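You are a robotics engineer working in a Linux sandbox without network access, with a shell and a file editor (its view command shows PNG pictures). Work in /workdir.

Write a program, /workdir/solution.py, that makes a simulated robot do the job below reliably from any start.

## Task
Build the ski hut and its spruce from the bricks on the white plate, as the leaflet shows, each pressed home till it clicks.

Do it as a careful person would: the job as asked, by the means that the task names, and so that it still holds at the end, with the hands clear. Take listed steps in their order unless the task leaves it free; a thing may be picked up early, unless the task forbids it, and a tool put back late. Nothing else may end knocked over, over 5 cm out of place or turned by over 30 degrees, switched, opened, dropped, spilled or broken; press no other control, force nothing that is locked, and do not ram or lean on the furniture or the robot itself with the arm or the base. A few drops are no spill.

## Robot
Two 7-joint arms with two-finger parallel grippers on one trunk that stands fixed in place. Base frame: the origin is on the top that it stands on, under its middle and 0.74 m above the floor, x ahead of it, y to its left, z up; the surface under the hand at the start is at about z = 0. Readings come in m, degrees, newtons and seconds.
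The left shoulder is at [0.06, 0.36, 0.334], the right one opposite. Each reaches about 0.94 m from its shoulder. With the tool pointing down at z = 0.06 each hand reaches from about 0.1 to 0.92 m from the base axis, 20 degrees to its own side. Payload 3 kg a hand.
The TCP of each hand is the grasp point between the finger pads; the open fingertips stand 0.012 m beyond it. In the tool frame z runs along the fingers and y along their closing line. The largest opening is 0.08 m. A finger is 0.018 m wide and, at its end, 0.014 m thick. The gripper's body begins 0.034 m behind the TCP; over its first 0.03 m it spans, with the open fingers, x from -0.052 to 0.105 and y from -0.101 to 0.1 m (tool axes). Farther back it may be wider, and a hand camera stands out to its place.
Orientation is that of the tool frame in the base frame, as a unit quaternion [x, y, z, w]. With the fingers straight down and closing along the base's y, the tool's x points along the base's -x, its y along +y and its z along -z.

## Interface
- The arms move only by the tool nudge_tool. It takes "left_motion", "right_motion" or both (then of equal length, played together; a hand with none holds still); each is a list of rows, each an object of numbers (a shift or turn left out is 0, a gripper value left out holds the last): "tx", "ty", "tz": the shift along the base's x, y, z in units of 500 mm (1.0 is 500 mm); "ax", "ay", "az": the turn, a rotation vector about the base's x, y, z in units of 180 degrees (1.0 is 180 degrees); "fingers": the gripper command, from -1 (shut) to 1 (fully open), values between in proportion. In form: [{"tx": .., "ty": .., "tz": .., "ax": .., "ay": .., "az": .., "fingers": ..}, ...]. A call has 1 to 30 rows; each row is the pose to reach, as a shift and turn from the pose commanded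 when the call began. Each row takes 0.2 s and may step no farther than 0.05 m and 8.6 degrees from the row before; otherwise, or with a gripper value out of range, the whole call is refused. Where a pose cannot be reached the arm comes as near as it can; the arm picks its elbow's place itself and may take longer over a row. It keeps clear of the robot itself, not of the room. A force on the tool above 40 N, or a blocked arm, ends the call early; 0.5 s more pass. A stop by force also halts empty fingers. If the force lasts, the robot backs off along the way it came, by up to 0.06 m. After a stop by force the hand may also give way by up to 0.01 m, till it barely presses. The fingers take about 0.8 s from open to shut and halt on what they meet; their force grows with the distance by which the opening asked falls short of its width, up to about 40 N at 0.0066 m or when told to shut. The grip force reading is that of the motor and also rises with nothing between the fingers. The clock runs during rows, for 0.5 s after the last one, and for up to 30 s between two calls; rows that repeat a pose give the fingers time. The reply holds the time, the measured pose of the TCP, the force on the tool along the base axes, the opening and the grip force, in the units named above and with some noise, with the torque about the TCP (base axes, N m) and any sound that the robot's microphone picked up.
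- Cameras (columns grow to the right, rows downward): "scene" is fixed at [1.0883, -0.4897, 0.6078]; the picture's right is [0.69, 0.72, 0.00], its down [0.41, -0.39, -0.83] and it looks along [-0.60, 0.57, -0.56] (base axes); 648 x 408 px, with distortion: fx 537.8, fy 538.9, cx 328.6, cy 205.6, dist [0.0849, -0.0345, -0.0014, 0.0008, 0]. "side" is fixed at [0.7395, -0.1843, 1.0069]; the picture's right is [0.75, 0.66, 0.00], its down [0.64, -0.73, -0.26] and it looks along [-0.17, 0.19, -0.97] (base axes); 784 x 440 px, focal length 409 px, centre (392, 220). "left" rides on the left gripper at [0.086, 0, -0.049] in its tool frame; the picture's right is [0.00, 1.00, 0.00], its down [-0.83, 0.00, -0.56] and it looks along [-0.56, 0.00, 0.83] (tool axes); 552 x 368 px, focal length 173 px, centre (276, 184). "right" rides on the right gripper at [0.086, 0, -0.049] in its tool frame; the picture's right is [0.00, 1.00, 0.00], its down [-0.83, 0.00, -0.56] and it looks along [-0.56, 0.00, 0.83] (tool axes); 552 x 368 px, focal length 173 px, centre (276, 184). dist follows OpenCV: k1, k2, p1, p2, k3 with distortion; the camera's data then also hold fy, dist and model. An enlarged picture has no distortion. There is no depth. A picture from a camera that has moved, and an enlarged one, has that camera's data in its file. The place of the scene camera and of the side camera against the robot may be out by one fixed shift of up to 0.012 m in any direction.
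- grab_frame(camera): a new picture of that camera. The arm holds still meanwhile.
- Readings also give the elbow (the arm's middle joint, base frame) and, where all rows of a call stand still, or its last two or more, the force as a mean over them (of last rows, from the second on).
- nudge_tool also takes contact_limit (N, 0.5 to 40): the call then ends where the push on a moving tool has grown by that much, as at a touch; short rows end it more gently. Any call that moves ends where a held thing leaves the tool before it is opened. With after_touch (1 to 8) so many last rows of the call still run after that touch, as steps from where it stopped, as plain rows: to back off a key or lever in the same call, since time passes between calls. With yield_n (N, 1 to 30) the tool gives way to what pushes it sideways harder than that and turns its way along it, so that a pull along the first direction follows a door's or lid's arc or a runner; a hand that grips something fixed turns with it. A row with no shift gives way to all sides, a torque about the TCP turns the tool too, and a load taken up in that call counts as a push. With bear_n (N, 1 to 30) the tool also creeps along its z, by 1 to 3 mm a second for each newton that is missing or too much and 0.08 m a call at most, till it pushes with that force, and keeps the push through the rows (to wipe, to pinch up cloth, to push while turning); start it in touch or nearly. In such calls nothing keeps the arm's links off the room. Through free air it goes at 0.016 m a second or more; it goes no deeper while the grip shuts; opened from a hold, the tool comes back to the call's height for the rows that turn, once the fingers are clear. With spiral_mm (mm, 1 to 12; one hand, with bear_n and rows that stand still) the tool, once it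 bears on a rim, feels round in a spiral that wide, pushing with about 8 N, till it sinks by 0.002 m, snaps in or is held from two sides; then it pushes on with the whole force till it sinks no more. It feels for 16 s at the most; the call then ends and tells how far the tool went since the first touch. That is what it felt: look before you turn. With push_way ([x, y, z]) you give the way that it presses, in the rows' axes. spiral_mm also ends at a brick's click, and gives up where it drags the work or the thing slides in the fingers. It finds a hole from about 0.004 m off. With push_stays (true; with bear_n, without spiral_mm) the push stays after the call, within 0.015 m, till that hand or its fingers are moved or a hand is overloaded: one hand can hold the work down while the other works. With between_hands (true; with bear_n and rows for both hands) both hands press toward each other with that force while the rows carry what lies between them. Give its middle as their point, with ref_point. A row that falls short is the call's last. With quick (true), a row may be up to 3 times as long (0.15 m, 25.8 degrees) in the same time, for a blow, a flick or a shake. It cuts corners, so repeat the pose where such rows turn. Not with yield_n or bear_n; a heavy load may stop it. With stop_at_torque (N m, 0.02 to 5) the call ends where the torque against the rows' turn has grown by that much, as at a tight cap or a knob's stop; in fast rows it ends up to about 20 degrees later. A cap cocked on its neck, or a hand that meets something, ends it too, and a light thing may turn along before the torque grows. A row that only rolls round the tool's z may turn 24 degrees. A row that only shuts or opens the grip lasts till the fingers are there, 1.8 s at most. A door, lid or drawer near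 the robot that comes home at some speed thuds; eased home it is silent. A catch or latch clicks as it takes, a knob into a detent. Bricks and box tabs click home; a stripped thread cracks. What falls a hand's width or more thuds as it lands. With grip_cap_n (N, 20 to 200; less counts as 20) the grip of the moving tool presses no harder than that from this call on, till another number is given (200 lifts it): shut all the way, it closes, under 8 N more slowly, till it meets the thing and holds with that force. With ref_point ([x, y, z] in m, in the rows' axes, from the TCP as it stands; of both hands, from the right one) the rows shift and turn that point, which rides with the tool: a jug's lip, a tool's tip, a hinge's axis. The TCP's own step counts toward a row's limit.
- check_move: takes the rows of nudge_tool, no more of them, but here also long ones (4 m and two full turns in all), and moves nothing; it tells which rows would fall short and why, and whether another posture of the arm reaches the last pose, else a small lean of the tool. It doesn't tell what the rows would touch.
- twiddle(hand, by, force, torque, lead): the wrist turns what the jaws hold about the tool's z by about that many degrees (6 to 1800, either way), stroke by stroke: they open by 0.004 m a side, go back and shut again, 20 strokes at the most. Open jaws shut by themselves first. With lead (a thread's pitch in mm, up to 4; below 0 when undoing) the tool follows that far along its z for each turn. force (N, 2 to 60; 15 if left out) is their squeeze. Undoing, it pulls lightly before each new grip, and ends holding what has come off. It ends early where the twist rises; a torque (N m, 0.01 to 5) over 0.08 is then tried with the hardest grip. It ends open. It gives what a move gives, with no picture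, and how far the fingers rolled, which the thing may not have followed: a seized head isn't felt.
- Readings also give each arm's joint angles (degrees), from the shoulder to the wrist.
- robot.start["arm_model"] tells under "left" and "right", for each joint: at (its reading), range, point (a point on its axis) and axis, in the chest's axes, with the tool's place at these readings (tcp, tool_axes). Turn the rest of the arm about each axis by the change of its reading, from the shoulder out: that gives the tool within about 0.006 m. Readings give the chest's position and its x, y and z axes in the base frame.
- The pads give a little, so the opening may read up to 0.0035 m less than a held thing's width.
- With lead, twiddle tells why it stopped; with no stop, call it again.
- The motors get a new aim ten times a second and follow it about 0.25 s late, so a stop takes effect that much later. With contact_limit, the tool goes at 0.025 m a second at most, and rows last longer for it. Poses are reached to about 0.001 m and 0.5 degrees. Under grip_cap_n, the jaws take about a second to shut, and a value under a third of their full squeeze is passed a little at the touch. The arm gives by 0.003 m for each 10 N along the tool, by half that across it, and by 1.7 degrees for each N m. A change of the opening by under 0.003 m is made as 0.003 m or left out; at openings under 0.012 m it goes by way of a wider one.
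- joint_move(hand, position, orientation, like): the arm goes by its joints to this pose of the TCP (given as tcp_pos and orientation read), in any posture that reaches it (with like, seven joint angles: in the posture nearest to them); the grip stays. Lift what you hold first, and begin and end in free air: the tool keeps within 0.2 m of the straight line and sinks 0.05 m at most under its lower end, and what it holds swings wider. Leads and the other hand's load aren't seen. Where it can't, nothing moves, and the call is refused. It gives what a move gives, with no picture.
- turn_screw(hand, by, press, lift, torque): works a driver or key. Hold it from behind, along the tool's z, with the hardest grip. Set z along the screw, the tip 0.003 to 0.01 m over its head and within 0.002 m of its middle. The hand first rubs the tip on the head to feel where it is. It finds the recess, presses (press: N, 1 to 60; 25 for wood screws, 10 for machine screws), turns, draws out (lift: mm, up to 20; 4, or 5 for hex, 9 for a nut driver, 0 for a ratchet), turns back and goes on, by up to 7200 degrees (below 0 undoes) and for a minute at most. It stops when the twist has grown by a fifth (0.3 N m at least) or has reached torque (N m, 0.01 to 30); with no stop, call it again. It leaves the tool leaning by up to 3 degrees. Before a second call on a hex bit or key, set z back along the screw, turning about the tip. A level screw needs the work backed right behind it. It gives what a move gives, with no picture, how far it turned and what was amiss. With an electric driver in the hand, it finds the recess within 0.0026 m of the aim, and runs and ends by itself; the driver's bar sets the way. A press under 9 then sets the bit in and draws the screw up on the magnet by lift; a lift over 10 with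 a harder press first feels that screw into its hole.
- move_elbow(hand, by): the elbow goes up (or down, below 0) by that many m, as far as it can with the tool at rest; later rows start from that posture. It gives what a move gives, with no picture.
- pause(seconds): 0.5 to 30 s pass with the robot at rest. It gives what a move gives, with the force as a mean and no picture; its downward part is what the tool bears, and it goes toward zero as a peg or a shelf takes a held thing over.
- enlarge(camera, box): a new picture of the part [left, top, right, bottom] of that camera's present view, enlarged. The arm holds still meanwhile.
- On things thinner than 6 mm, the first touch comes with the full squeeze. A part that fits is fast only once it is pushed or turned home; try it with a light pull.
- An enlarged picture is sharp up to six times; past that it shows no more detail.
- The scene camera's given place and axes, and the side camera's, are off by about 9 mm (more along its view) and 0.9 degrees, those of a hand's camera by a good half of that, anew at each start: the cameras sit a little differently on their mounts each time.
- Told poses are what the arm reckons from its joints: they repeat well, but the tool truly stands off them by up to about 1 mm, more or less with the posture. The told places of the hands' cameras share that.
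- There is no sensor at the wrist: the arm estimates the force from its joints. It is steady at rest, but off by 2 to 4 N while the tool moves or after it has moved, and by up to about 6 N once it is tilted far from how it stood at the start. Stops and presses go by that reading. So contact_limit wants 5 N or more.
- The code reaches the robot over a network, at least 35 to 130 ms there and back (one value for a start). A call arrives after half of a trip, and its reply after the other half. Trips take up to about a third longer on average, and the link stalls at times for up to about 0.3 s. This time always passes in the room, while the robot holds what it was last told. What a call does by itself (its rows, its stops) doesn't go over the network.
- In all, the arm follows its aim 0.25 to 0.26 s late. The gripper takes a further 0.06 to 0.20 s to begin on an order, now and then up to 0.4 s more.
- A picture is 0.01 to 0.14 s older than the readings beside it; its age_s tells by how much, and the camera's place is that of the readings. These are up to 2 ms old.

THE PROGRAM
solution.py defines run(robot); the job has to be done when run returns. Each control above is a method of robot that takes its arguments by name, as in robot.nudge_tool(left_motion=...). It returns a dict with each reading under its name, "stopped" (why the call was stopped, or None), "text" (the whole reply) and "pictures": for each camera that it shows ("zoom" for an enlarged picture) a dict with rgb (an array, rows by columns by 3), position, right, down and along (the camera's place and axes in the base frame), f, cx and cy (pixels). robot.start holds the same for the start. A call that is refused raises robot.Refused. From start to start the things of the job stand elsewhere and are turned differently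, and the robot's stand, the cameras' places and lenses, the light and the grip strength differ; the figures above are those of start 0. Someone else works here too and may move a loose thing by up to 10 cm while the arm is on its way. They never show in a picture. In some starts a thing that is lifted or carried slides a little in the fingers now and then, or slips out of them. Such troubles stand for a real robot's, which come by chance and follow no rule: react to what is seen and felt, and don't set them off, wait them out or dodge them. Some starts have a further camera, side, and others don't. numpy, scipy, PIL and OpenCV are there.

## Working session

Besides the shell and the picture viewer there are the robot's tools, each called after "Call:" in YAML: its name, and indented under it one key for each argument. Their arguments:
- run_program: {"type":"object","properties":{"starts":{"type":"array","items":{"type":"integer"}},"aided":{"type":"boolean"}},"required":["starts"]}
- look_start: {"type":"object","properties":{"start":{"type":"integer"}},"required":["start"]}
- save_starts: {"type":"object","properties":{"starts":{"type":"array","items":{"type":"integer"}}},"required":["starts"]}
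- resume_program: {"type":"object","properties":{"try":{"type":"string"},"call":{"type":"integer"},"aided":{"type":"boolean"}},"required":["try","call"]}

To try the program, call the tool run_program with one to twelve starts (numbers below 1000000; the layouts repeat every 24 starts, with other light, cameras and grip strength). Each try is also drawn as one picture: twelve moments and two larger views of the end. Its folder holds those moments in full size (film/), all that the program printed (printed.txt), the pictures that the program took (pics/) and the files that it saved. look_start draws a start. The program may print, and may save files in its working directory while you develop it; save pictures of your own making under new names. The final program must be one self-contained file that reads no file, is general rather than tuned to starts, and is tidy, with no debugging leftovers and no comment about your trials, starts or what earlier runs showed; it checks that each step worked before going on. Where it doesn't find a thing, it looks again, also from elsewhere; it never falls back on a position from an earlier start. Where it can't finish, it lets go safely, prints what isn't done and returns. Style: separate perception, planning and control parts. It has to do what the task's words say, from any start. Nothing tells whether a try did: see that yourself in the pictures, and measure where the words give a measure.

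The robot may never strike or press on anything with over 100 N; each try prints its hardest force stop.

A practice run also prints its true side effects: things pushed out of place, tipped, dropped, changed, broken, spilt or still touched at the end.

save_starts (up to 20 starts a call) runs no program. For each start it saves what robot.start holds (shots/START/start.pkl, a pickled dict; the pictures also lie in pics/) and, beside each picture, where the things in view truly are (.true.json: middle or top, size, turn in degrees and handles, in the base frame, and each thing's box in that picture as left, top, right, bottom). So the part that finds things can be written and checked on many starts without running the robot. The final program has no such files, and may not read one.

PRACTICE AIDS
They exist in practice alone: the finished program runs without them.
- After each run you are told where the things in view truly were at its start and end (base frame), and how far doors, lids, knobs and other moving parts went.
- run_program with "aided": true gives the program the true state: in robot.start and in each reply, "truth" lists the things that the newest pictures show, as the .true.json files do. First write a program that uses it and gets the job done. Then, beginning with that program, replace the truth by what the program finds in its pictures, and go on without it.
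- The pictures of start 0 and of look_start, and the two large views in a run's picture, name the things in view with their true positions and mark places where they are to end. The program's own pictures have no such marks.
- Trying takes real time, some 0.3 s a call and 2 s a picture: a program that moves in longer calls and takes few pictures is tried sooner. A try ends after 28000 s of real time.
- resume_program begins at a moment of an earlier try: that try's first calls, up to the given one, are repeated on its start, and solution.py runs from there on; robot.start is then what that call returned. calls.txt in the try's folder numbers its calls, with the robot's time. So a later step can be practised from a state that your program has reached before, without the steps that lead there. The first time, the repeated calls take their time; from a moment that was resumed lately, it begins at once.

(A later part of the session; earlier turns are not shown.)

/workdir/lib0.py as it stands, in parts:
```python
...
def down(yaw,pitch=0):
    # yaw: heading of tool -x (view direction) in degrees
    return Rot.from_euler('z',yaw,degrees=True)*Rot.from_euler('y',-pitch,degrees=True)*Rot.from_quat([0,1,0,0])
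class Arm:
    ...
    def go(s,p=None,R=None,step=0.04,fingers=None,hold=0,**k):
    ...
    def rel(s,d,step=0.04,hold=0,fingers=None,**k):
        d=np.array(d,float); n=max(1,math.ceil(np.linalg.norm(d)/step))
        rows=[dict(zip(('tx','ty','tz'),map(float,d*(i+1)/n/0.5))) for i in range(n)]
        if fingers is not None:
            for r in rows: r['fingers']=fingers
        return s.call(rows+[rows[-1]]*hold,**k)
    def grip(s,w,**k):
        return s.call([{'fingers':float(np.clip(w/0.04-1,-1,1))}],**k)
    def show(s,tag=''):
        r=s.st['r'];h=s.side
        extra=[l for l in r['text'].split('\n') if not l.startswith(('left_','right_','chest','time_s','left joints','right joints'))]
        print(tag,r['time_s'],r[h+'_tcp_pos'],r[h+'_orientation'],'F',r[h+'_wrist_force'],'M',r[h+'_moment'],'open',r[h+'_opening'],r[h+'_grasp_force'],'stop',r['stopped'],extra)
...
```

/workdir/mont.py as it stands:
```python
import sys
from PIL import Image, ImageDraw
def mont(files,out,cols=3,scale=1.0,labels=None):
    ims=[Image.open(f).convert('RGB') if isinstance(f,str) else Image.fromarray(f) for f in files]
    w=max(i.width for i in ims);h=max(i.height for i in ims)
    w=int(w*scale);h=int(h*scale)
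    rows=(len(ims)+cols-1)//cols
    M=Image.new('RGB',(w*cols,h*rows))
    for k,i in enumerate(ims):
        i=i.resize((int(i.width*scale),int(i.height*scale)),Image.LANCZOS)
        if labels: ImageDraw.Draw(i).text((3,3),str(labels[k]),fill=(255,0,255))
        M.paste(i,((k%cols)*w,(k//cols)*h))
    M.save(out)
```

View /workdir/v/a.png

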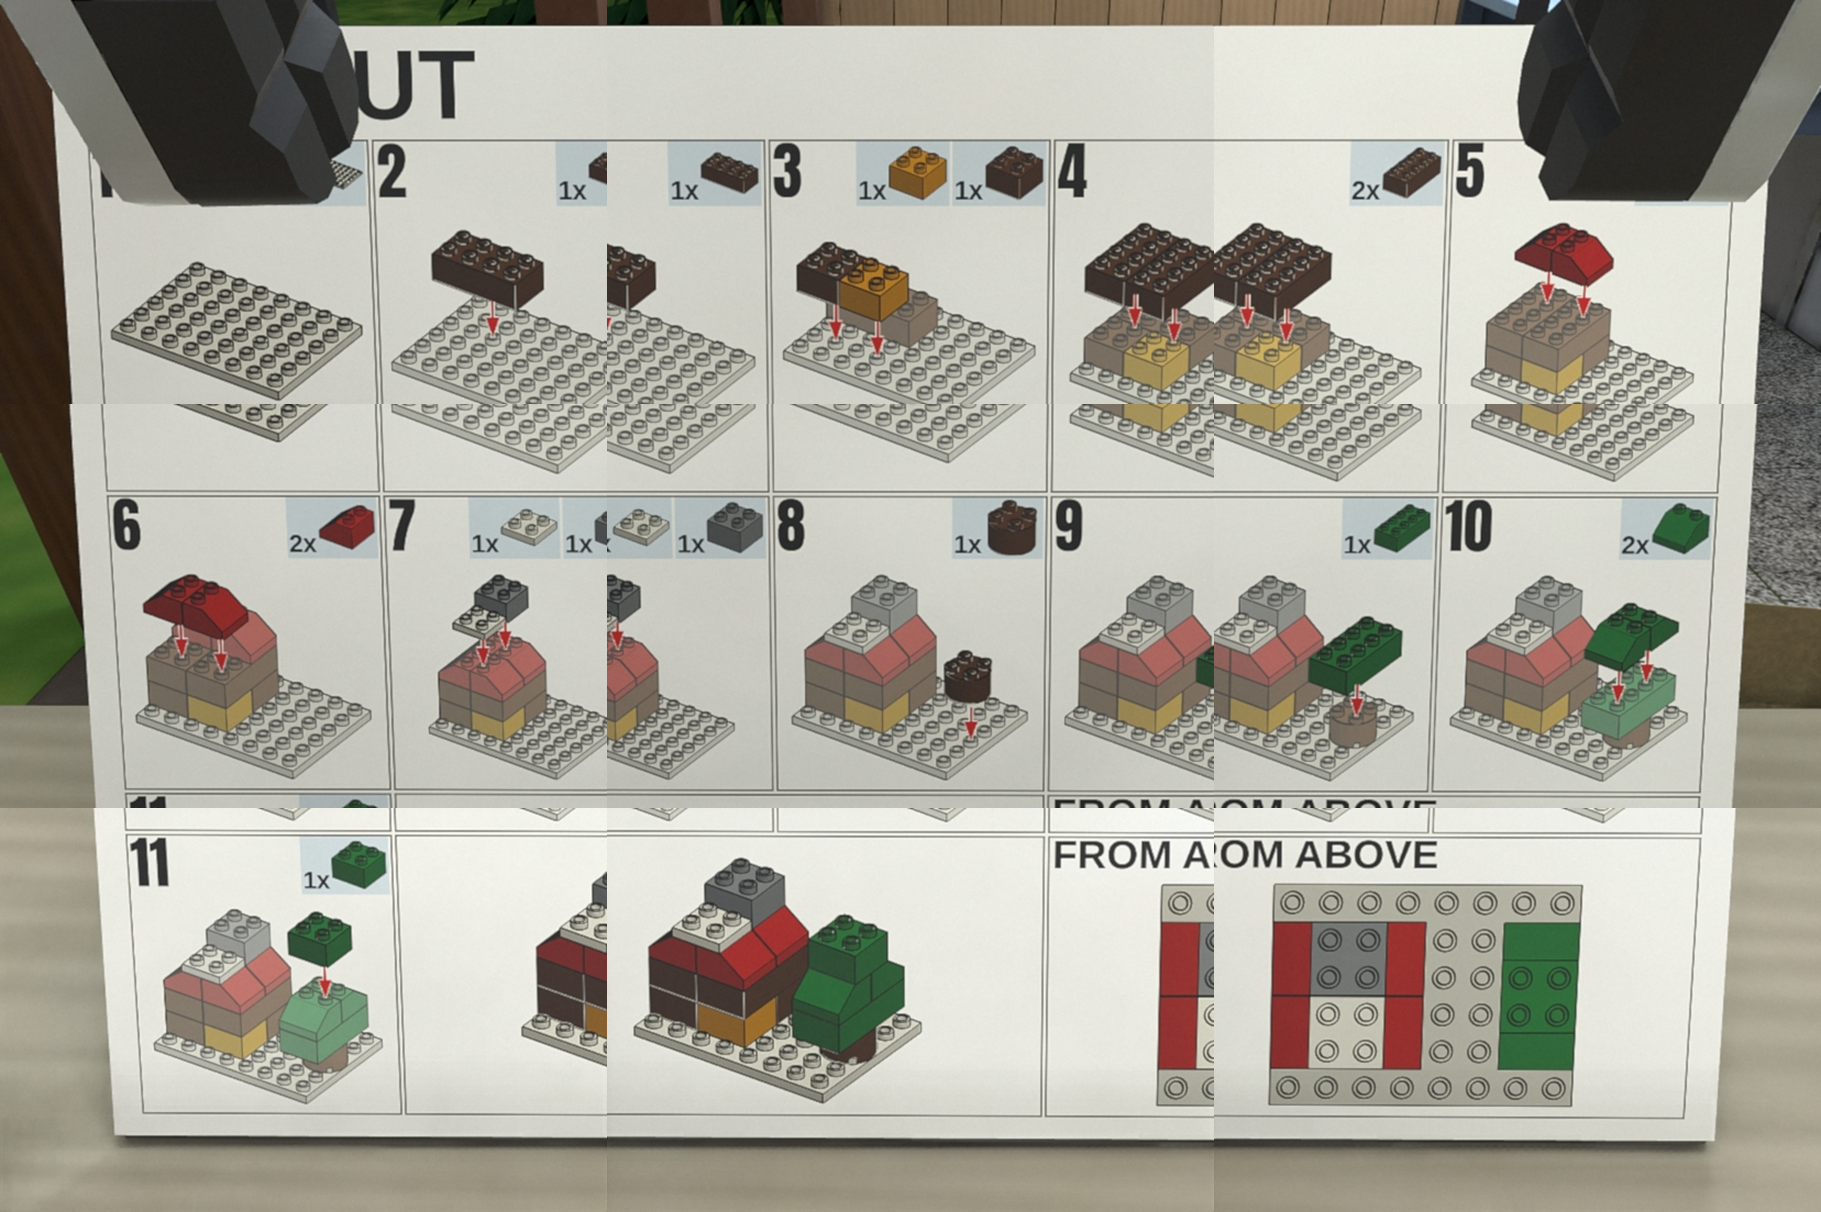

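View /workdir/v/b.png

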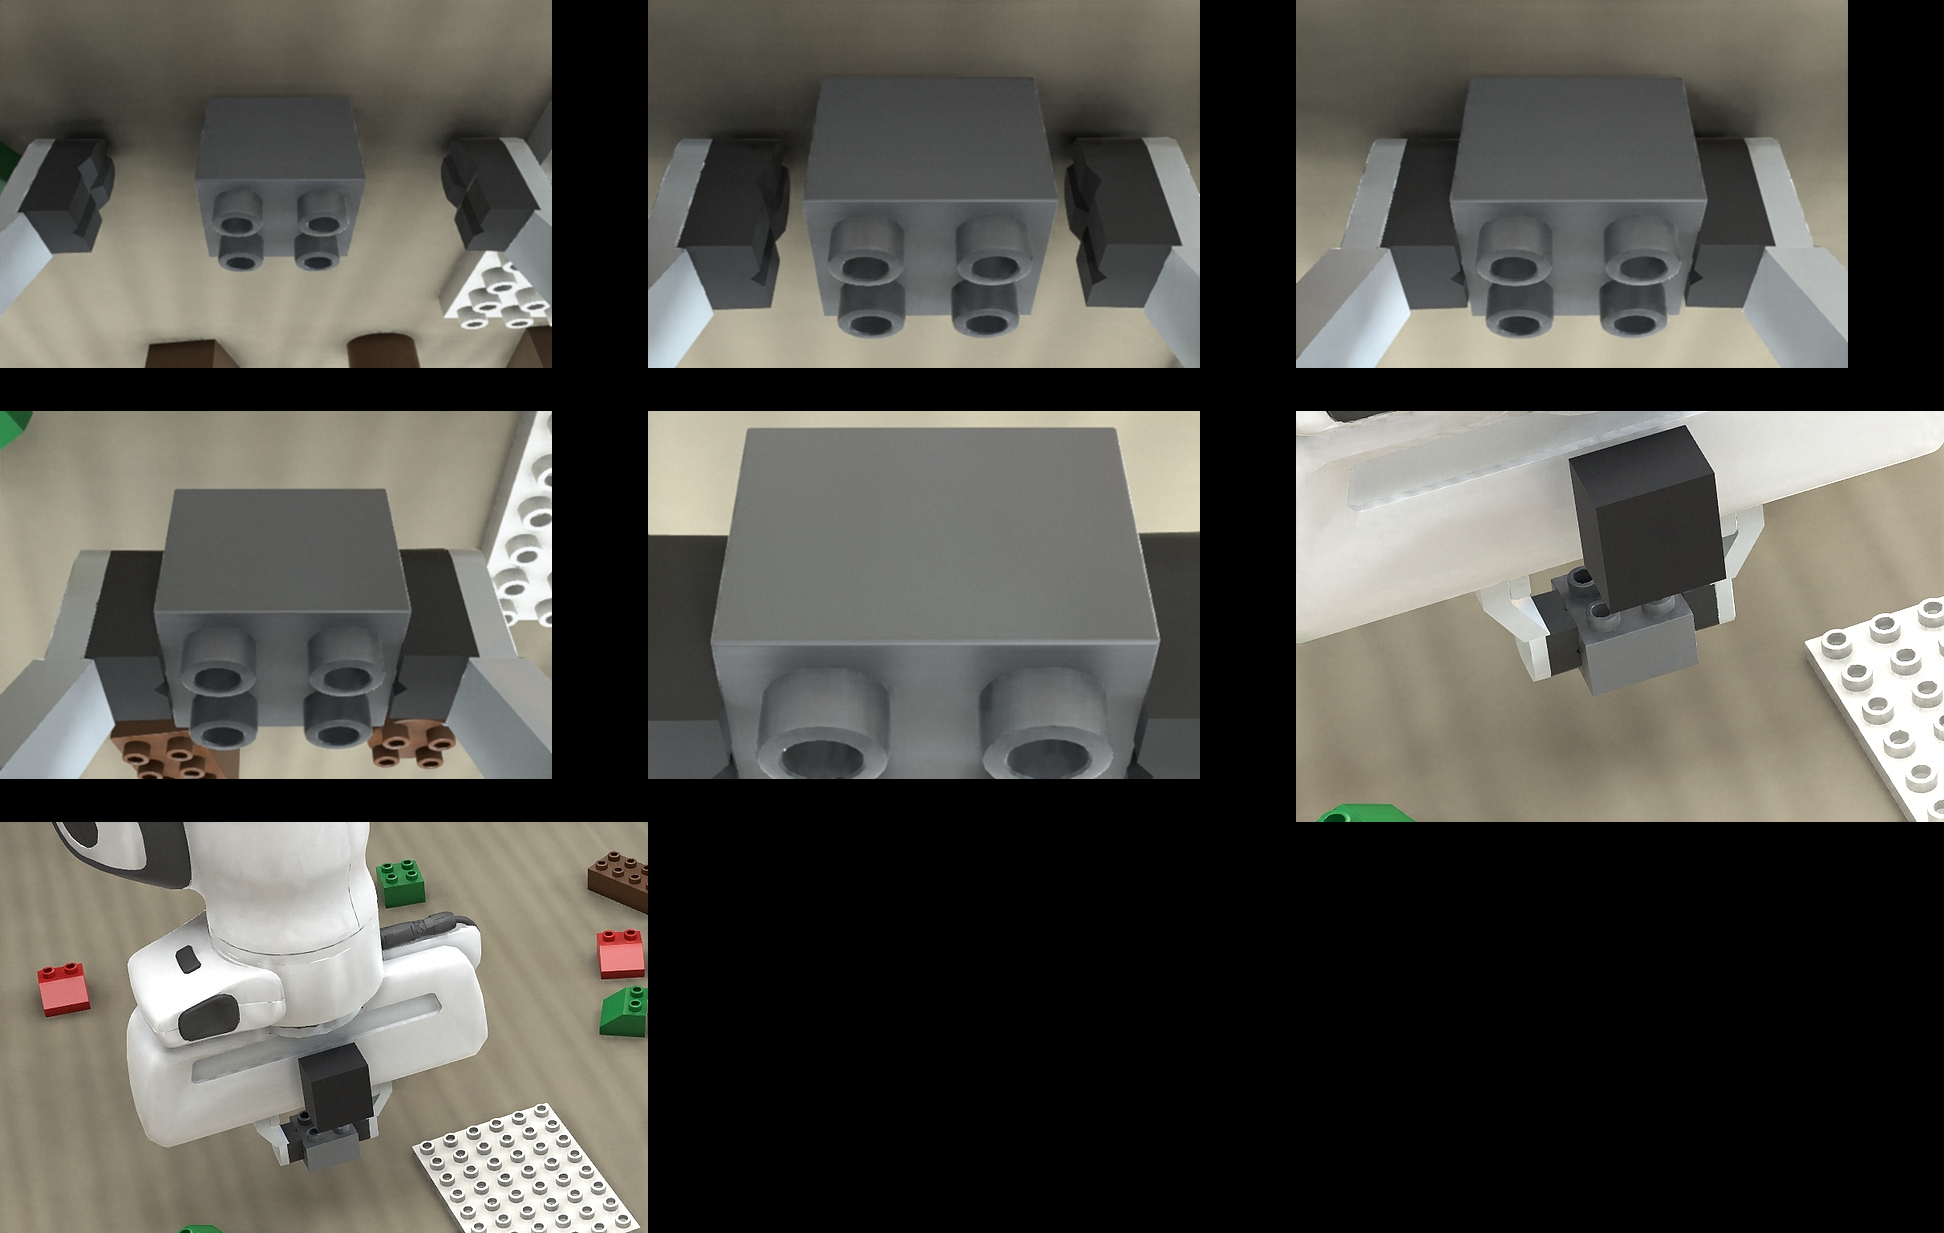

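```bash
cd /workdir; cat lib0.py > solution.py; cat >> solution.py <<'E'
def rz(a): return Rot.from_euler('z',a,degrees=True)
def run(robot):
    st={'r':robot.start}
    L=Arm(robot,'left',st);A=Arm(robot,'right',st)
    L.go([0.4,0.55,0.5])
    P=np.array([0.516,0.004,0]);PY=2
    def pick(p,yaw,z):
        A.go([*p,0.1],down(yaw),fingers=0.25); A.go([*p,0.1],down(yaw))
        A.go([*p,z],down(yaw),step=0.02,hold=1); A.show('at')
        A.grip(0); A.show('grip')
        A.rel([0,0,0.06])
    def place(u,v,z,off,dyaw=0):
        t=P+rz(PY).apply([u*0.016+off[0],v*0.016+off[1],0])
        A.go([t[0],t[1],z+0.05],down(PY+dyaw))
        A.go([t[0],t[1],z+0.007],down(PY+dyaw),step=0.02,hold=2);A.go([t[0],t[1],z+0.007],down(PY+dyaw),hold=2); A.show(f'above {t} seat {z}')
        robot.enlarge(camera='right',box=[176,180,376,313])
        for i in range(20):
            r=A.rel([0,0,-0.001],hold=2); A.show(f' {i}')
            if r['stopped'] or 'click' in r['text']: break
        robot.enlarge(camera='right',box=[176,180,376,313])
        A.grip(0.045); A.show('open')
        robot.enlarge(camera='right',box=[176,180,376,313])
        A.rel([0,0,0.06])
    pick([0.483,-0.107],2,0.018); place(-3,-2,0.018+0.0064,[0,0])
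    pick([0.502,0.124],-4,0.018); place(-3,2,0.018+0.0064,[0.0015,0])
    pick([0.353,-0.033],-4,0.018); place(0,-2,0.018+0.0064,[0.003,0])
    pick([0.641,0.028],12,0.018); place(2,2,0.018+0.0064,[0,0])
E
```

```text
(no output)
```

Call:
run_program:
  starts: [18]

```text
start 18: the program ran to its end; ended at 136 s after 117 calls; force stops 0; side effects: none; picture: runs/006_start18/film.png
truly, at the start (base frame, m): white base plate middle [0.516, 0.004, 0.005], turned 2.0 degrees; brown two-by-four brick middle [0.664, -0.138, 0.012], turned 13.0 degrees; brown two-by-two brick middle [0.502, 0.124, 0.012], turned -94.0 degrees; yellow two-by-two brick middle [0.353, -0.033, 0.012], turned 176.0 degrees; brown two-by-four brick middle [0.242, 0.211, 0.012], turned 28.0 degrees; brown two-by-four brick middle [0.641, 0.028, 0.012], turned 12.0 degrees; red two-by-two sloped brick middle [0.192, -0.078, 0.012], turned 10.0 degrees; red two-by-two sloped brick middle [0.198, -0.22, 0.012], turned -6.0 degrees; red two-by-two sloped brick middle [0.324, 0.162, 0.012], turned -19.0 degrees; red two-by-two sloped brick middle [0.816, 0.128, 0.012], turned -25.0 degrees; grey two-by-two brick middle [0.483, -0.107, 0.012], turned -178.0 degrees; white two-by-two building plate middle [0.76, -0.049, 0.005], turned -110.0 degrees; brown round brick middle [0.637, -0.054, 0.012], turned 86.0 degrees; green two-by-four brick middle [0.716, 0.115, 0.012], turned -54.0 degrees; green two-by-two sloped brick middle [0.493, -0.188, 0.012], turned 115.0 degrees; green two-by-two sloped brick middle [0.386, 0.135, 0.012], turned -120.0 degrees
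truly, at the end (base frame, m): white base plate middle [0.52, 0.005, 0.005], turned 1.0 degrees; brown two-by-four brick middle [0.664, -0.138, 0.012], turned 13.0 degrees; brown two-by-two brick middle [0.471, 0.036, 0.018], turned -89.0 degrees; yellow two-by-two brick middle [0.524, -0.026, 0.022], turned -178.0 degrees; brown two-by-four brick middle [0.242, 0.211, 0.012], turned 28.0 degrees; brown two-by-four brick middle [0.549, 0.039, 0.022], turned 2.0 degrees; red two-by-two sloped brick middle [0.192, -0.078, 0.012], turned 10.0 degrees; red two-by-two sloped brick middle [0.198, -0.22, 0.012], turned -6.0 degrees; red two-by-two sloped brick middle [0.324, 0.162, 0.012], turned -19.0 degrees; red two-by-two sloped brick middle [0.816, 0.128, 0.012], turned -25.0 degrees; grey two-by-two brick middle [0.473, -0.028, 0.018], turned -179.0 degrees; white two-by-two building plate middle [0.76, -0.049, 0.005], turned -110.0 degrees; brown round brick middle [0.637, -0.054, 0.012], turned 86.0 degrees; green two-by-four brick middle [0.716, 0.115, 0.012], turned -54.0 degrees; green two-by-two sloped brick middle [0.493, -0.188, 0.012], turned 115.0 degrees; green two-by-two sloped brick middle [0.386, 0.135, 0.012], turned -120.0 degrees
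0.003] F [0.7, -1.1, 0.5] M [0.03, -0.02, 0.07] open 0.031 26.1 stop None []
 3 114.2 [0.5468, 0.0379, 0.0278] [-0.018, 1.0, 0.002, -0.002] F [1.6, -0.7, 2.1] M [-0.04, 0.01, -0.02] open 0.031 26.2 stop None []
 4 115.4 [0.5468, 0.0375, 0.0277] [-0.017, 1.0, 0.002, 0.0] F [0.7, -0.5, 6.0] M [-0.02, -0.06, -0.04] open 0.031 26.2 stop None []
 5 116.6 [0.5469, 0.0375, 0.0277] [-0.017, 1.0, 0.002, 0.0] F [1.1, -0.3, 5.8] M [-0.02, -0.07, -0.03] open 0.031 25.7 stop None []
 6 117.8 [0.5474, 0.0379, 0.0277] [-0.017, 1.0, 0.002, 0.0] F [0.8, 0.5, 5.5] M [-0.12, -0.23, 0.1] open 0.031 25.9 stop None []
 7 119.0 [0.5478, 0.0379, 0.0277] [-0.017, 1.0, 0.002, 0.0] F [-2.6, 0.6, 12.2] M [-0.2, -0.19, 0.07] open 0.031 26.0 stop None []
 8 120.2 [0.5477, 0.038, 0.0277] [-0.017, 1.0, 0.002, 0.0] F [-2.1, -0.7, 11.8] M [-0.21, -0.2, 0.01] open 0.031 25.9 stop None []
 9 121.4 [0.5479, 0.0382, 0.0277] [-0.017, 1.0, 0.002, -0.001] F [-0.4, 0.1, 13.1] M [-0.09, 0.22, -0.16] open 0.0313 26.0 stop None []
 10 122.6 [0.548, 0.0383, 0.0277] [-0.017, 1.0, 0.002, -0.001] F [-2.5, -1.4, 16.4] M [-0.13, 0.28, -0.11] open 0.0313 26.1 stop None []
 11 123.8 [0.5481, 0.0384, 0.0277] [-0.017, 1.0, 0.001, -0.001] F [-4.1, -2.1, 19.0] M [-0.18, 0.23, -0.08] open 0.0313 25.7 stop None []
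 12 125.0 [0.5482, 0.0386, 0.0276] [-0.017, 1.0, 0.001, 0.0] F [-4.2, -2.4, 20.4] M [-0.19, 0.24, -0.12] open 0.0313 25.8 stop None []
 13 126.3 [0.5483, 0.0386, 0.0276] [-0.017, 1.0, 0.002, 0.001] F [-4.3, -1.1, 21.4] M [-0.22, -0.12, -0.17] open 0.031 26.1 stop None []
 14 127.5 [0.5483, 0.0387, 0.0276] [-0.017, 1.0, 0.002, 0.001] F [-5.0, -2.1, 23.8] M [-0.13, 0.18, -0.08] open 0.031 25.8 stop None []
 15 128.7 [0.5484, 0.0387, 0.0275] [-0.017, 1.0, 0.003, 0.001] F [-5.7, -2.4, 25.6] M [-0.16, 0.05, -0.32] open 0.031 26.2 stop None []
 16 129.9 [0.5485, 0.0387, 0.0275] [-0.017, 1.0, 0.003, 0.001] F [-7.1, -3.8, 28.9] M [-0.19, 0.14, -0.16] open 0.031 26.4 stop None []
 17 131.1 [0.5485, 0.0386, 0.0273] [-0.017, 1.0, 0.003, 0.001] F [-7.6, -4.1, 30.2] M [-0.15, 0.08, -0.29] open 0.0313 25.6 stop None []
 18 132.3 [0.5487, 0.0387, 0.0272] [-0.017, 1.0, 0.004, 0.002] F [-8.0, -4.3, 32.1] M [-0.16, 0.07, -0.28] open 0.031 25.5 stop None []
 19 133.5 [0.5492, 0.039, 0.0274] [-0.017, 1.0, 0.004, 0.002] F [-7.4, -5.3, 34.0] M [-0.08, 0.06, -0.22] open 0.0313 26.1 stop None []
open 135.1 [0.5491, 0.0387, 0.0271] [-0.017, 1.0, 0.003, 0.002] F [1.0, -0.2, 0.3] M [-0.1, 0.06, -0.02] open 0.0453 0.0 stop None []
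```

```bash
cd /workdir; R=$(ls -d runs/* | tail -1); cut -c1-260 $R/printed.txt; python3 -c "
from mont import *
import glob,numpy as np
f=sorted(glob.glob('$R/pics/*.png'))[4:]
mont(f,'v/a.png',3,0.8)
"
```

```text
at 7.8 [0.4824, -0.1067, 0.0174] [-0.019, 1.0, -0.002, 0.001] F [0.3, -0.4, 0.9] M [-0.06, 0.07, 0.0] open 0.0499 0.0 stop None []
grip 9.3 [0.4827, -0.1068, 0.0176] [-0.018, 1.0, 0.0, -0.003] F [0.5, 0.1, -0.7] M [-0.11, 0.15, -0.04] open 0.031 25.4 stop None []
above [ 0.46914602 -0.02965568  0.        ] seat 0.024399999999999998 14.2 [0.4692, -0.0297, 0.0316] [-0.018, 1.0, 0.0, 0.001] F [0.1, 0.8, 0.5] M [-0.08, 0.16, 0.15] open 0.031 26.3 stop None []
 0 15.5 [0.469, -0.0298, 0.0307] [-0.017, 1.0, 0.0, 0.001] F [-0.2, 0.1, 0.8] M [0.02, -0.01, 0.03] open 0.031 26.2 stop None []
 1 16.7 [0.4689, -0.0297, 0.0297] [-0.017, 1.0, 0.0, 0.001] F [-0.3, -1.6, 0.8] M [0.08, 0.1, 0.1] open 0.031 26.3 stop None []
 2 17.9 [0.4689, -0.03, 0.0283] [-0.017, 1.0, 0.0, 0.001] F [0.4, -0.6, 0.3] M [0.08, 0.13, 0.05] open 0.031 25.7 stop None []
 3 19.1 [0.469, -0.03, 0.0276] [-0.018, 1.0, 0.0, 0.001] F [0.7, -0.7, 2.1] M [0.01, 0.18, 0.13] open 0.031 25.8 stop None []
 4 20.4 [0.469, -0.0299, 0.0273] [-0.018, 1.0, 0.0, 0.001] F [-0.4, -1.0, 4.0] M [-0.02, 0.17, 0.12] open 0.031 26.0 stop None []
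 5 21.6 [0.4691, -0.0299, 0.0271] [-0.018, 1.0, 0.0, 0.001] F [-0.7, -1.4, 6.0] M [0.0, 0.2, 0.11] open 0.031 26.0 stop None []
 6 22.8 [0.4693, -0.0295, 0.0269] [-0.018, 1.0, 0.0, 0.001] F [-1.1, -1.3, 8.7] M [-0.08, 0.23, 0.12] open 0.031 26.1 stop None []
 7 24.0 [0.4696, -0.0294, 0.0262] [-0.018, 1.0, 0.0, 0.001] F [-0.9, -1.8, 9.6] M [-0.08, 0.33, 0.17] open 0.031 25.8 stop None []
 8 25.2 [0.4696, -0.0294, 0.0262] [-0.018, 1.0, 0.0, 0.001] F [-0.6, -1.6, 9.4] M [-0.09, 0.33, 0.16] open 0.031 26.6 stop None []
 9 26.4 [0.4696, -0.0296, 0.0243] [-0.018, 1.0, 0.001, 0.002] F [-0.5, 0.5, 8.7] M [-0.05, 0.38, 0.13] open 0.031 25.6 stop None []
 10 27.6 [0.4696, -0.0295, 0.0242] [-0.017, 1.0, 0.001, 0.003] F [0.8, -0.3, 9.9] M [-0.07, 0.34, 0.14] open 0.031 25.4 stop None []
 11 28.9 [0.4697, -0.0295, 0.024] [-0.018, 1.0, 0.001, 0.0] F [-1.4, -1.3, 12.7] M [0.22, 0.47, 0.15] open 0.031 25.6 stop None ['heard: click']
open 30.5 [0.4696, -0.0297, 0.0238] [-0.018, 1.0, 0.0, 0.0] F [0.0, -0.2, -0.2] M [-0.05, 0.12, 0.06] open 0.045 0.0 stop None []
at 36.1 [0.5017, 0.1238, 0.0179] [0.034, 0.999, -0.001, 0.002] F [0.8, -1.4, 0.4] M [0.2, 0.12, 0.09] open 0.0499 0.1 stop None []
grip 37.8 [0.5022, 0.1237, 0.018] [0.038, 0.999, 0.0, -0.002] F [1.2, 0.1, 0.5] M [0.15, 0.16, -0.13] open 0.031 25.8 stop None []
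above [0.46841154 0.03435768 0.        ] seat 0.024399999999999998 43.0 [0.4685, 0.0346, 0.031] [-0.015, 1.0, 0.002, -0.003] F [1.0, -0.4, 1.6] M [-0.02, -0.03, -0.16] open 0.031 26.2 stop None []
 0 44.3 [0.4684, 0.0348, 0.03] [-0.015, 1.0, 0.002, -0.003] F [0.2, 0.5, 0.6] M [0.02, -0.02, -0.26] open 0.031 26.0 stop None []
 1 45.5 [0.4685, 0.0347, 0.0288] [-0.015, 1.0, 0.002, -0.003] F [-0.1, -0.5, 0.2] M [0.2, -0.15, -0.08] open 0.031 25.7 stop None []
 2 46.7 [0.4685, 0.0347, 0.0288] [-0.015, 1.0, 0.002, -0.003] F [-0.2, -0.6, 0.3] M [0.21, -0.15, -0.08] open 0.031 26.1 stop None []
 3 47.9 [0.4685, 0.0347, 0.028] [-0.015, 1.0, 0.002, -0.003] F [0.1, -0.1, 0.1] M [0.13, -0.12, -0.07] open 0.031 26.1 stop None []
 4 49.1 [0.4685, 0.0348, 0.0277] [-0.015, 1.0, 0.002, -0.003] F [-0.4, -0.9, 2.4] M [0.22, -0.04, -0.07] open 0.031 26.2 stop None []
 5 50.3 [0.4686, 0.0348, 0.0275] [-0.015, 1.0, 0.002, -0.003] F [-1.2, -2.2, 5.0] M [0.26, 0.0, -0.06] open 0.031 25.7 stop None []
 6 51.5 [0.4688, 0.0351, 0.0274] [-0.015, 1.0, 0.002, -0.003] F [-1.7, -2.8, 7.5] M [0.24, 0.01, -0.05] open 0.031 26.3 stop None []
 7 52.8 [0.4688, 0.035, 0.0273] [-0.015, 1.0, 0.003, -0.002] F [-1.3, -1.7, 9.2] M [0.27, 0.07, -0.06] open 0.031 25.8 stop None []
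 8 54.0 [0.4689, 0.0347, 0.0266] [-0.015, 1.0, 0.003, -0.002] F [-1.2, -1.8, 10.9] M [0.17, 0.14, -0.11] open 0.031 25.9 stop None []
 9 55.2 [0.4688, 0.0348, 0.026] [-0.015, 1.0, 0.003, -0.002] F [-0.2, -1.2, 9.4] M [0.14, 0.17, -0.08] open 0.031 25.9 stop None []
 10 56.4 [0.4688, 0.0349, 0.0252] [-0.015, 1.0, 0.003, -0.002] F [0.0, -2.1, 9.1] M [0.22, 0.23, -0.13] open 0.031 26.2 stop None []
 11 57.6 [0.4688, 0.035, 0.0243] [-0.015, 1.0, 0.003, -0.002] F [-0.6, -2.3, 10.6] M [0.14, 0.17, -0.08] open 0.031 26.6 stop None ['heard: click']
open 59.1 [0.4686, 0.035, 0.0242] [-0.016, 1.0, 0.002, -0.003] F [0.5, -0.1, 0.4] M [0.09, 0.1, -0.15] open 0.045 0.0 stop None []
at 64.2 [0.3525, -0.0331, 0.0179] [0.035, 0.999, 0.0, -0.004] F [0.8, -0.6, 0.5] M [0.22, -0.01, -0.08] open 0.0499 0.0 stop None []
grip 65.9 [0.3526, -0.0332, 0.018] [0.035, 0.999, 0.0, -0.004] F [0.9, -0.8, 0.5] M [0.24, -0.01, -0.07] open 0.031 25.4 stop None []
above [ 0.52011496 -0.02787581  0.        ] seat 0.024399999999999998 71.3 [0.52, -0.0281, 0.0311] [-0.018, 1.0, 0.001, -0.001] F [0.3, -0.1, 0.6] M [0.03, -0.1, -0.04] open 0.031 25.7 stop None []
 0 72.6 [0.5201, -0.0279, 0.0299] [-0.018, 1.0, 0.001, -0.001] F [0.3, 0.3, 1.0] M [-0.11, 0.02, 0.01] open 0.031 26.0 stop None []
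 1 73.8 [0.5203, -0.0282, 0.0288] [-0.018, 1.0, 0.001, -0.001] F [0.2, -0.2, 0.6] M [-0.14, -0.03, 0.02] open 0.031 25.7 stop None []
 2 75.0 [0.5204, -0.0281, 0.0284] [-0.018, 1.0, 0.001, -0.001] F [0.6, -0.4, 2.2] M [-0.03, 0.04, 0.02] open 0.031 26.2 stop None []
 3 76.2 [0.5205, -0.0281, 0.0284] [-0.018, 1.0, 0.001, -0.002] F [0.0, -0.8, 3.3] M [-0.06, 0.07, 0.02] open 0.031 26.0 stop None []
 4 77.4 [0.5205, -0.028, 0.0284] [-0.018, 1.0, 0.001, -0.002] F [-0.6, -1.3, 5.6] M [-0.08, 0.13, 0.02] open 0.031 25.8 stop None []
 5 78.6 [0.5207, -0.0279, 0.0284] [-0.018, 1.0, 0.001, -0.002] F [-1.4, -1.8, 7.7] M [-0.08, 0.14, 0.04] open 0.031 26.1 stop None []
 6 79.8 [0.5207, -0.0274, 0.0284] [-0.019, 1.0, 0.001, -0.003] F [-1.8, -1.4, 10.1] M [-0.22, 0.17, 0.03] open 0.031 26.1 stop None []
 7 81.0 [0.5208, -0.0274, 0.0284] [-0.018, 1.0, 0.001, -0.003] F [-1.9, -0.3, 11.6] M [-0.22, 0.2, 0.01] open 0.031 25.3 stop None []
 8 82.3 [0.5209, -0.0274, 0.0284] [-0.018, 1.0, 0.001, -0.003] F [-2.9, -1.1, 14.2] M [-0.1, 0.24, 0.03] open 0.031 25.5 stop None []
 9 83.5 [0.5211, -0.0273, 0.0282] [-0.019, 1.0, 0.001, -0.002] F [-2.7, -1.9, 15.7] M [-0.29, 0.27, 0.01] open 0.031 25.6 stop None []
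 10 84.6 [0.5216, -0.0273, 0.0282] [-0.019, 1.0, 0.001, 0.0] F [-2.6, -1.7, 17.6] M [-0.28, 0.01, -0.01] open 0.031 25.7 stop None []
 11 85.8 [0.5219, -0.0271, 0.0281] [-0.018, 1.0, 0.001, 0.001] F [-4.0, -3.5, 21.0] M [-0.26, 0.09, -0.04] open 0.031 26.0 stop None []
 12 87.0 [0.5219, -0.027, 0.0281] [-0.018, 1.0, 0.002, 0.002] F [-1.9, -0.7, 21.3] M [-0.36, 0.25, -0.04] open 0.031 25.4 stop None []
 13 88.3 [0.522, -0.027, 0.0281] [-0.018, 1.0, 0.002, 0.003] F [-4.7, -2.3, 24.8] M [-0.31, 0.06, -0.06] open 0.031 25.6 stop None []
 14 89.5 [0.5221, -0.0269, 0.0281] [-0.018, 1.0, 0.002, 0.003] F [-4.8, -2.9, 27.5] M [-0.21, 0.17, -0.04] open 0.031 26.3 stop None []
 15 90.7 [0.5221, -0.0267, 0.0282] [-0.018, 1.0, 0.002, 0.003] F [-6.5, -3.8, 30.2] M [-0.31, 0.08, -0.06] open 0.031 26.2 stop None []
 16 91.9 [0.5222, -0.0266, 0.0282] [-0.018, 1.0, 0.002, 0.003] F [-6.6, -4.0, 31.2] M [-0.24, 0.06, -0.06] open 0.031 25.5 stop None []
 17 93.1 [0.5224, -0.0265, 0.0282] [-0.018, 1.0, 0.002, 0.003] F [-7.4, -4.7, 33.7] M [-0.32, 0.18, -0.04] open 0.031 25.5 stop None []
 18 94.3 [0.5226, -0.0265, 0.028] [-0.018, 1.0, 0.002, 0.003] F [-8.2, -5.2, 35.9] M [-0.29, 0.13, -0.06] open 0.031 26.0 stop None []
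 19 95.5 [0.5226, -0.0264, 0.028] [-0.018, 1.0, 0.003, 0.003] F [-5.6, -4.0, 36.8] M [-0.31, 0.18, -0.04] open 0.031 26.0 stop None []
open 97.4 [0.5226, -0.0266, 0.0278] [-0.018, 1.0, 0.002, 0.003] F [0.2, 0.7, -0.1] M [-0.12, -0.04, -0.03] open 0.045 0.0 stop None []
at 102.5 [0.6411, 0.0284, 0.0173] [-0.105, 0.994, -0.002, -0.002] F [0.8, -1.4, 0.3] M [0.17, -0.09, -0.01] open 0.0502 0.1 stop None []
grip 104.2 [0.6412, 0.0283, 0.0174] [-0.105, 0.994, -0.002, -0.002] F [0.7, -1.3, 0.4] M [0.17, -0.1, -0.01] open 0.031 25.7 stop None []
above [0.54686372 0.03709729 0.        ] seat 0.024399999999999998 109.2 [0.5469, 0.0378, 0.0316] [-0.018, 1.0, 0.002, -0.003] F [0.1, -0.3, 0.0] M [0.11, -0.2, 0.04] open 0.031 26.2 stop None []
 0 110.5 [0.5469, 0.0378, 0.0305] [-0.018, 1.0, 0.002, -0.002] F [1.8, -0.6, 0.7] M [-0.07, 0.06, -0.01] open 0.031 25.7 stop None []
 1 111.8 [0.547, 0.0378, 0.0295] [-0.018, 1.0, 0.002, -0.003] F [1.3, -0.3, 0.2] M [-0.05, -0.02, 0.01] open 0.031 25.9 stop None []
 2 113.0 [0.5468, 0.0379, 0.0283] [-0.018, 1.0, 0.002, -0.003] F [0.7, -1.1, 0.5] M [0.03, -0.02, 0.07] open 0.031 26.1 stop None []
 3 114.2 [0.5468, 0.0379, 0.0278] [-0.018, 1.0, 0.002, -0.002] F [1.6, -0.7, 2.1] M [-0.04, 0.01, -0.02] open 0.031 26.2 stop None []
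 4 115.4 [0.5468, 0.0375, 0.0277] [-0.017, 1.0, 0.002, 0.0] F [0.7, -0.5, 6.0] M [-0.02, -0.06, -0.04] open 0.031 26.2 stop None []
 5 116.6 [0.5469, 0.0375, 0.0277] [-0.017, 1.0, 0.002, 0.0] F [1.1, -0.3, 5.8] M [-0.02, -0.07, -0.03] open 0.031 25.7 stop None []
 6 117.8 [0.5474, 0.0379, 0.0277] [-0.017, 1.0, 0.002, 0.0] F [0.8, 0.5, 5.5] M [-0.12, -0.23, 0.1] open 0.031 25.9 stop None []
 7 119.0 [0.5478, 0.0379, 0.0277] [-0.017, 1.0, 0.002, 0.0] F [-2.6, 0.6, 12.2] M [-0.2, -0.19, 0.07] open 0.031 26.0 stop None []
 8 120.2 [0.5477, 0.038, 0.0277] [-0.017, 1.0, 0.002, 0.0] F [-2.1, -0.7, 11.8] M [-0.21, -0.2, 0.01] open 0.031 25.9 stop None []
 9 121.4 [0.5479, 0.0382, 0.0277] [-0.017, 1.0, 0.002, -0.001] F [-0.4, 0.1, 13.1] M [-0.09, 0.22, -0.16] open 0.0313 26.0 stop None []
 10 122.6 [0.548, 0.0383, 0.0277] [-0.017, 1.0, 0.002, -0.001] F [-2.5, -1.4, 16.4] M [-0.13, 0.28, -0.11] open 0.0313 26.1 stop None []
 11 123.8 [0.5481, 0.0384, 0.0277] [-0.017, 1.0, 0.001, -0.001] F [-4.1, -2.1, 19.0] M [-0.18, 0.23, -0.08] open 0.0313 25.7 stop None []
 12 125.0 [0.5482, 0.0386, 0.0276] [-0.017, 1.0, 0.001, 0.0] F [-4.2, -2.4, 20.4] M [-0.19, 0.24, -0.12] open 0.0313 25.8 stop None []
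 13 126.3 [0.5483, 0.0386, 0.0276] [-0.017, 1.0, 0.002, 0.001] F [-4.3, -1.1, 21.4] M [-0.22, -0.12, -0.17] open 0.031 26.1 stop None []
 14 127.5 [0.5483, 0.0387, 0.0276] [-0.017, 1.0, 0.002, 0.001] F [-5.0, -2.1, 23.8] M [-0.13, 0.18, -0.08] open 0.031 25.8 stop None []
 15 128.7 [0.5484, 0.0387, 0.0275] [-0.017, 1.0, 0.003, 0.001] F [-5.7, -2.4, 25.6] M [-0.16, 0.05, -0.32] open 0.031 26.2 stop None []
 16 129.9 [0.5485, 0.0387, 0.0275] [-0.017, 1.0, 0.003, 0.001] F [-7.1, -3.8, 28.9] M [-0.19, 0.14, -0.16] open 0.031 26.4 stop None []
 17 131.1 [0.5485, 0.0386, 0.0273] [-0.017, 1.0, 0.003, 0.001] F [-7.6, -4.1, 30.2] M [-0.15, 0.08, -0.29] open 0.0313 25.6 stop None []
 18 132.3 [0.5487, 0.0387, 0.0272] [-0.017, 1.0, 0.004, 0.002] F [-8.0, -4.3, 32.1] M [-0.16, 0.07, -0.28] open 0.031 25.5 stop None []
 19 133.5 [0.5492, 0.039, 0.0274] [-0.017, 1.0, 0.004, 0.002] F [-7.4, -5.3, 34.0] M [-0.08, 0.06, -0.22] open 0.0313 26.1 stop None []
open 135.1 [0.5491, 0.0387, 0.0271] [-0.017, 1.0, 0.003, 0.002] F [1.0, -0.2, 0.3] M [-0.1, 0.06, -0.02] open 0.0453 0.0 stop None []
```

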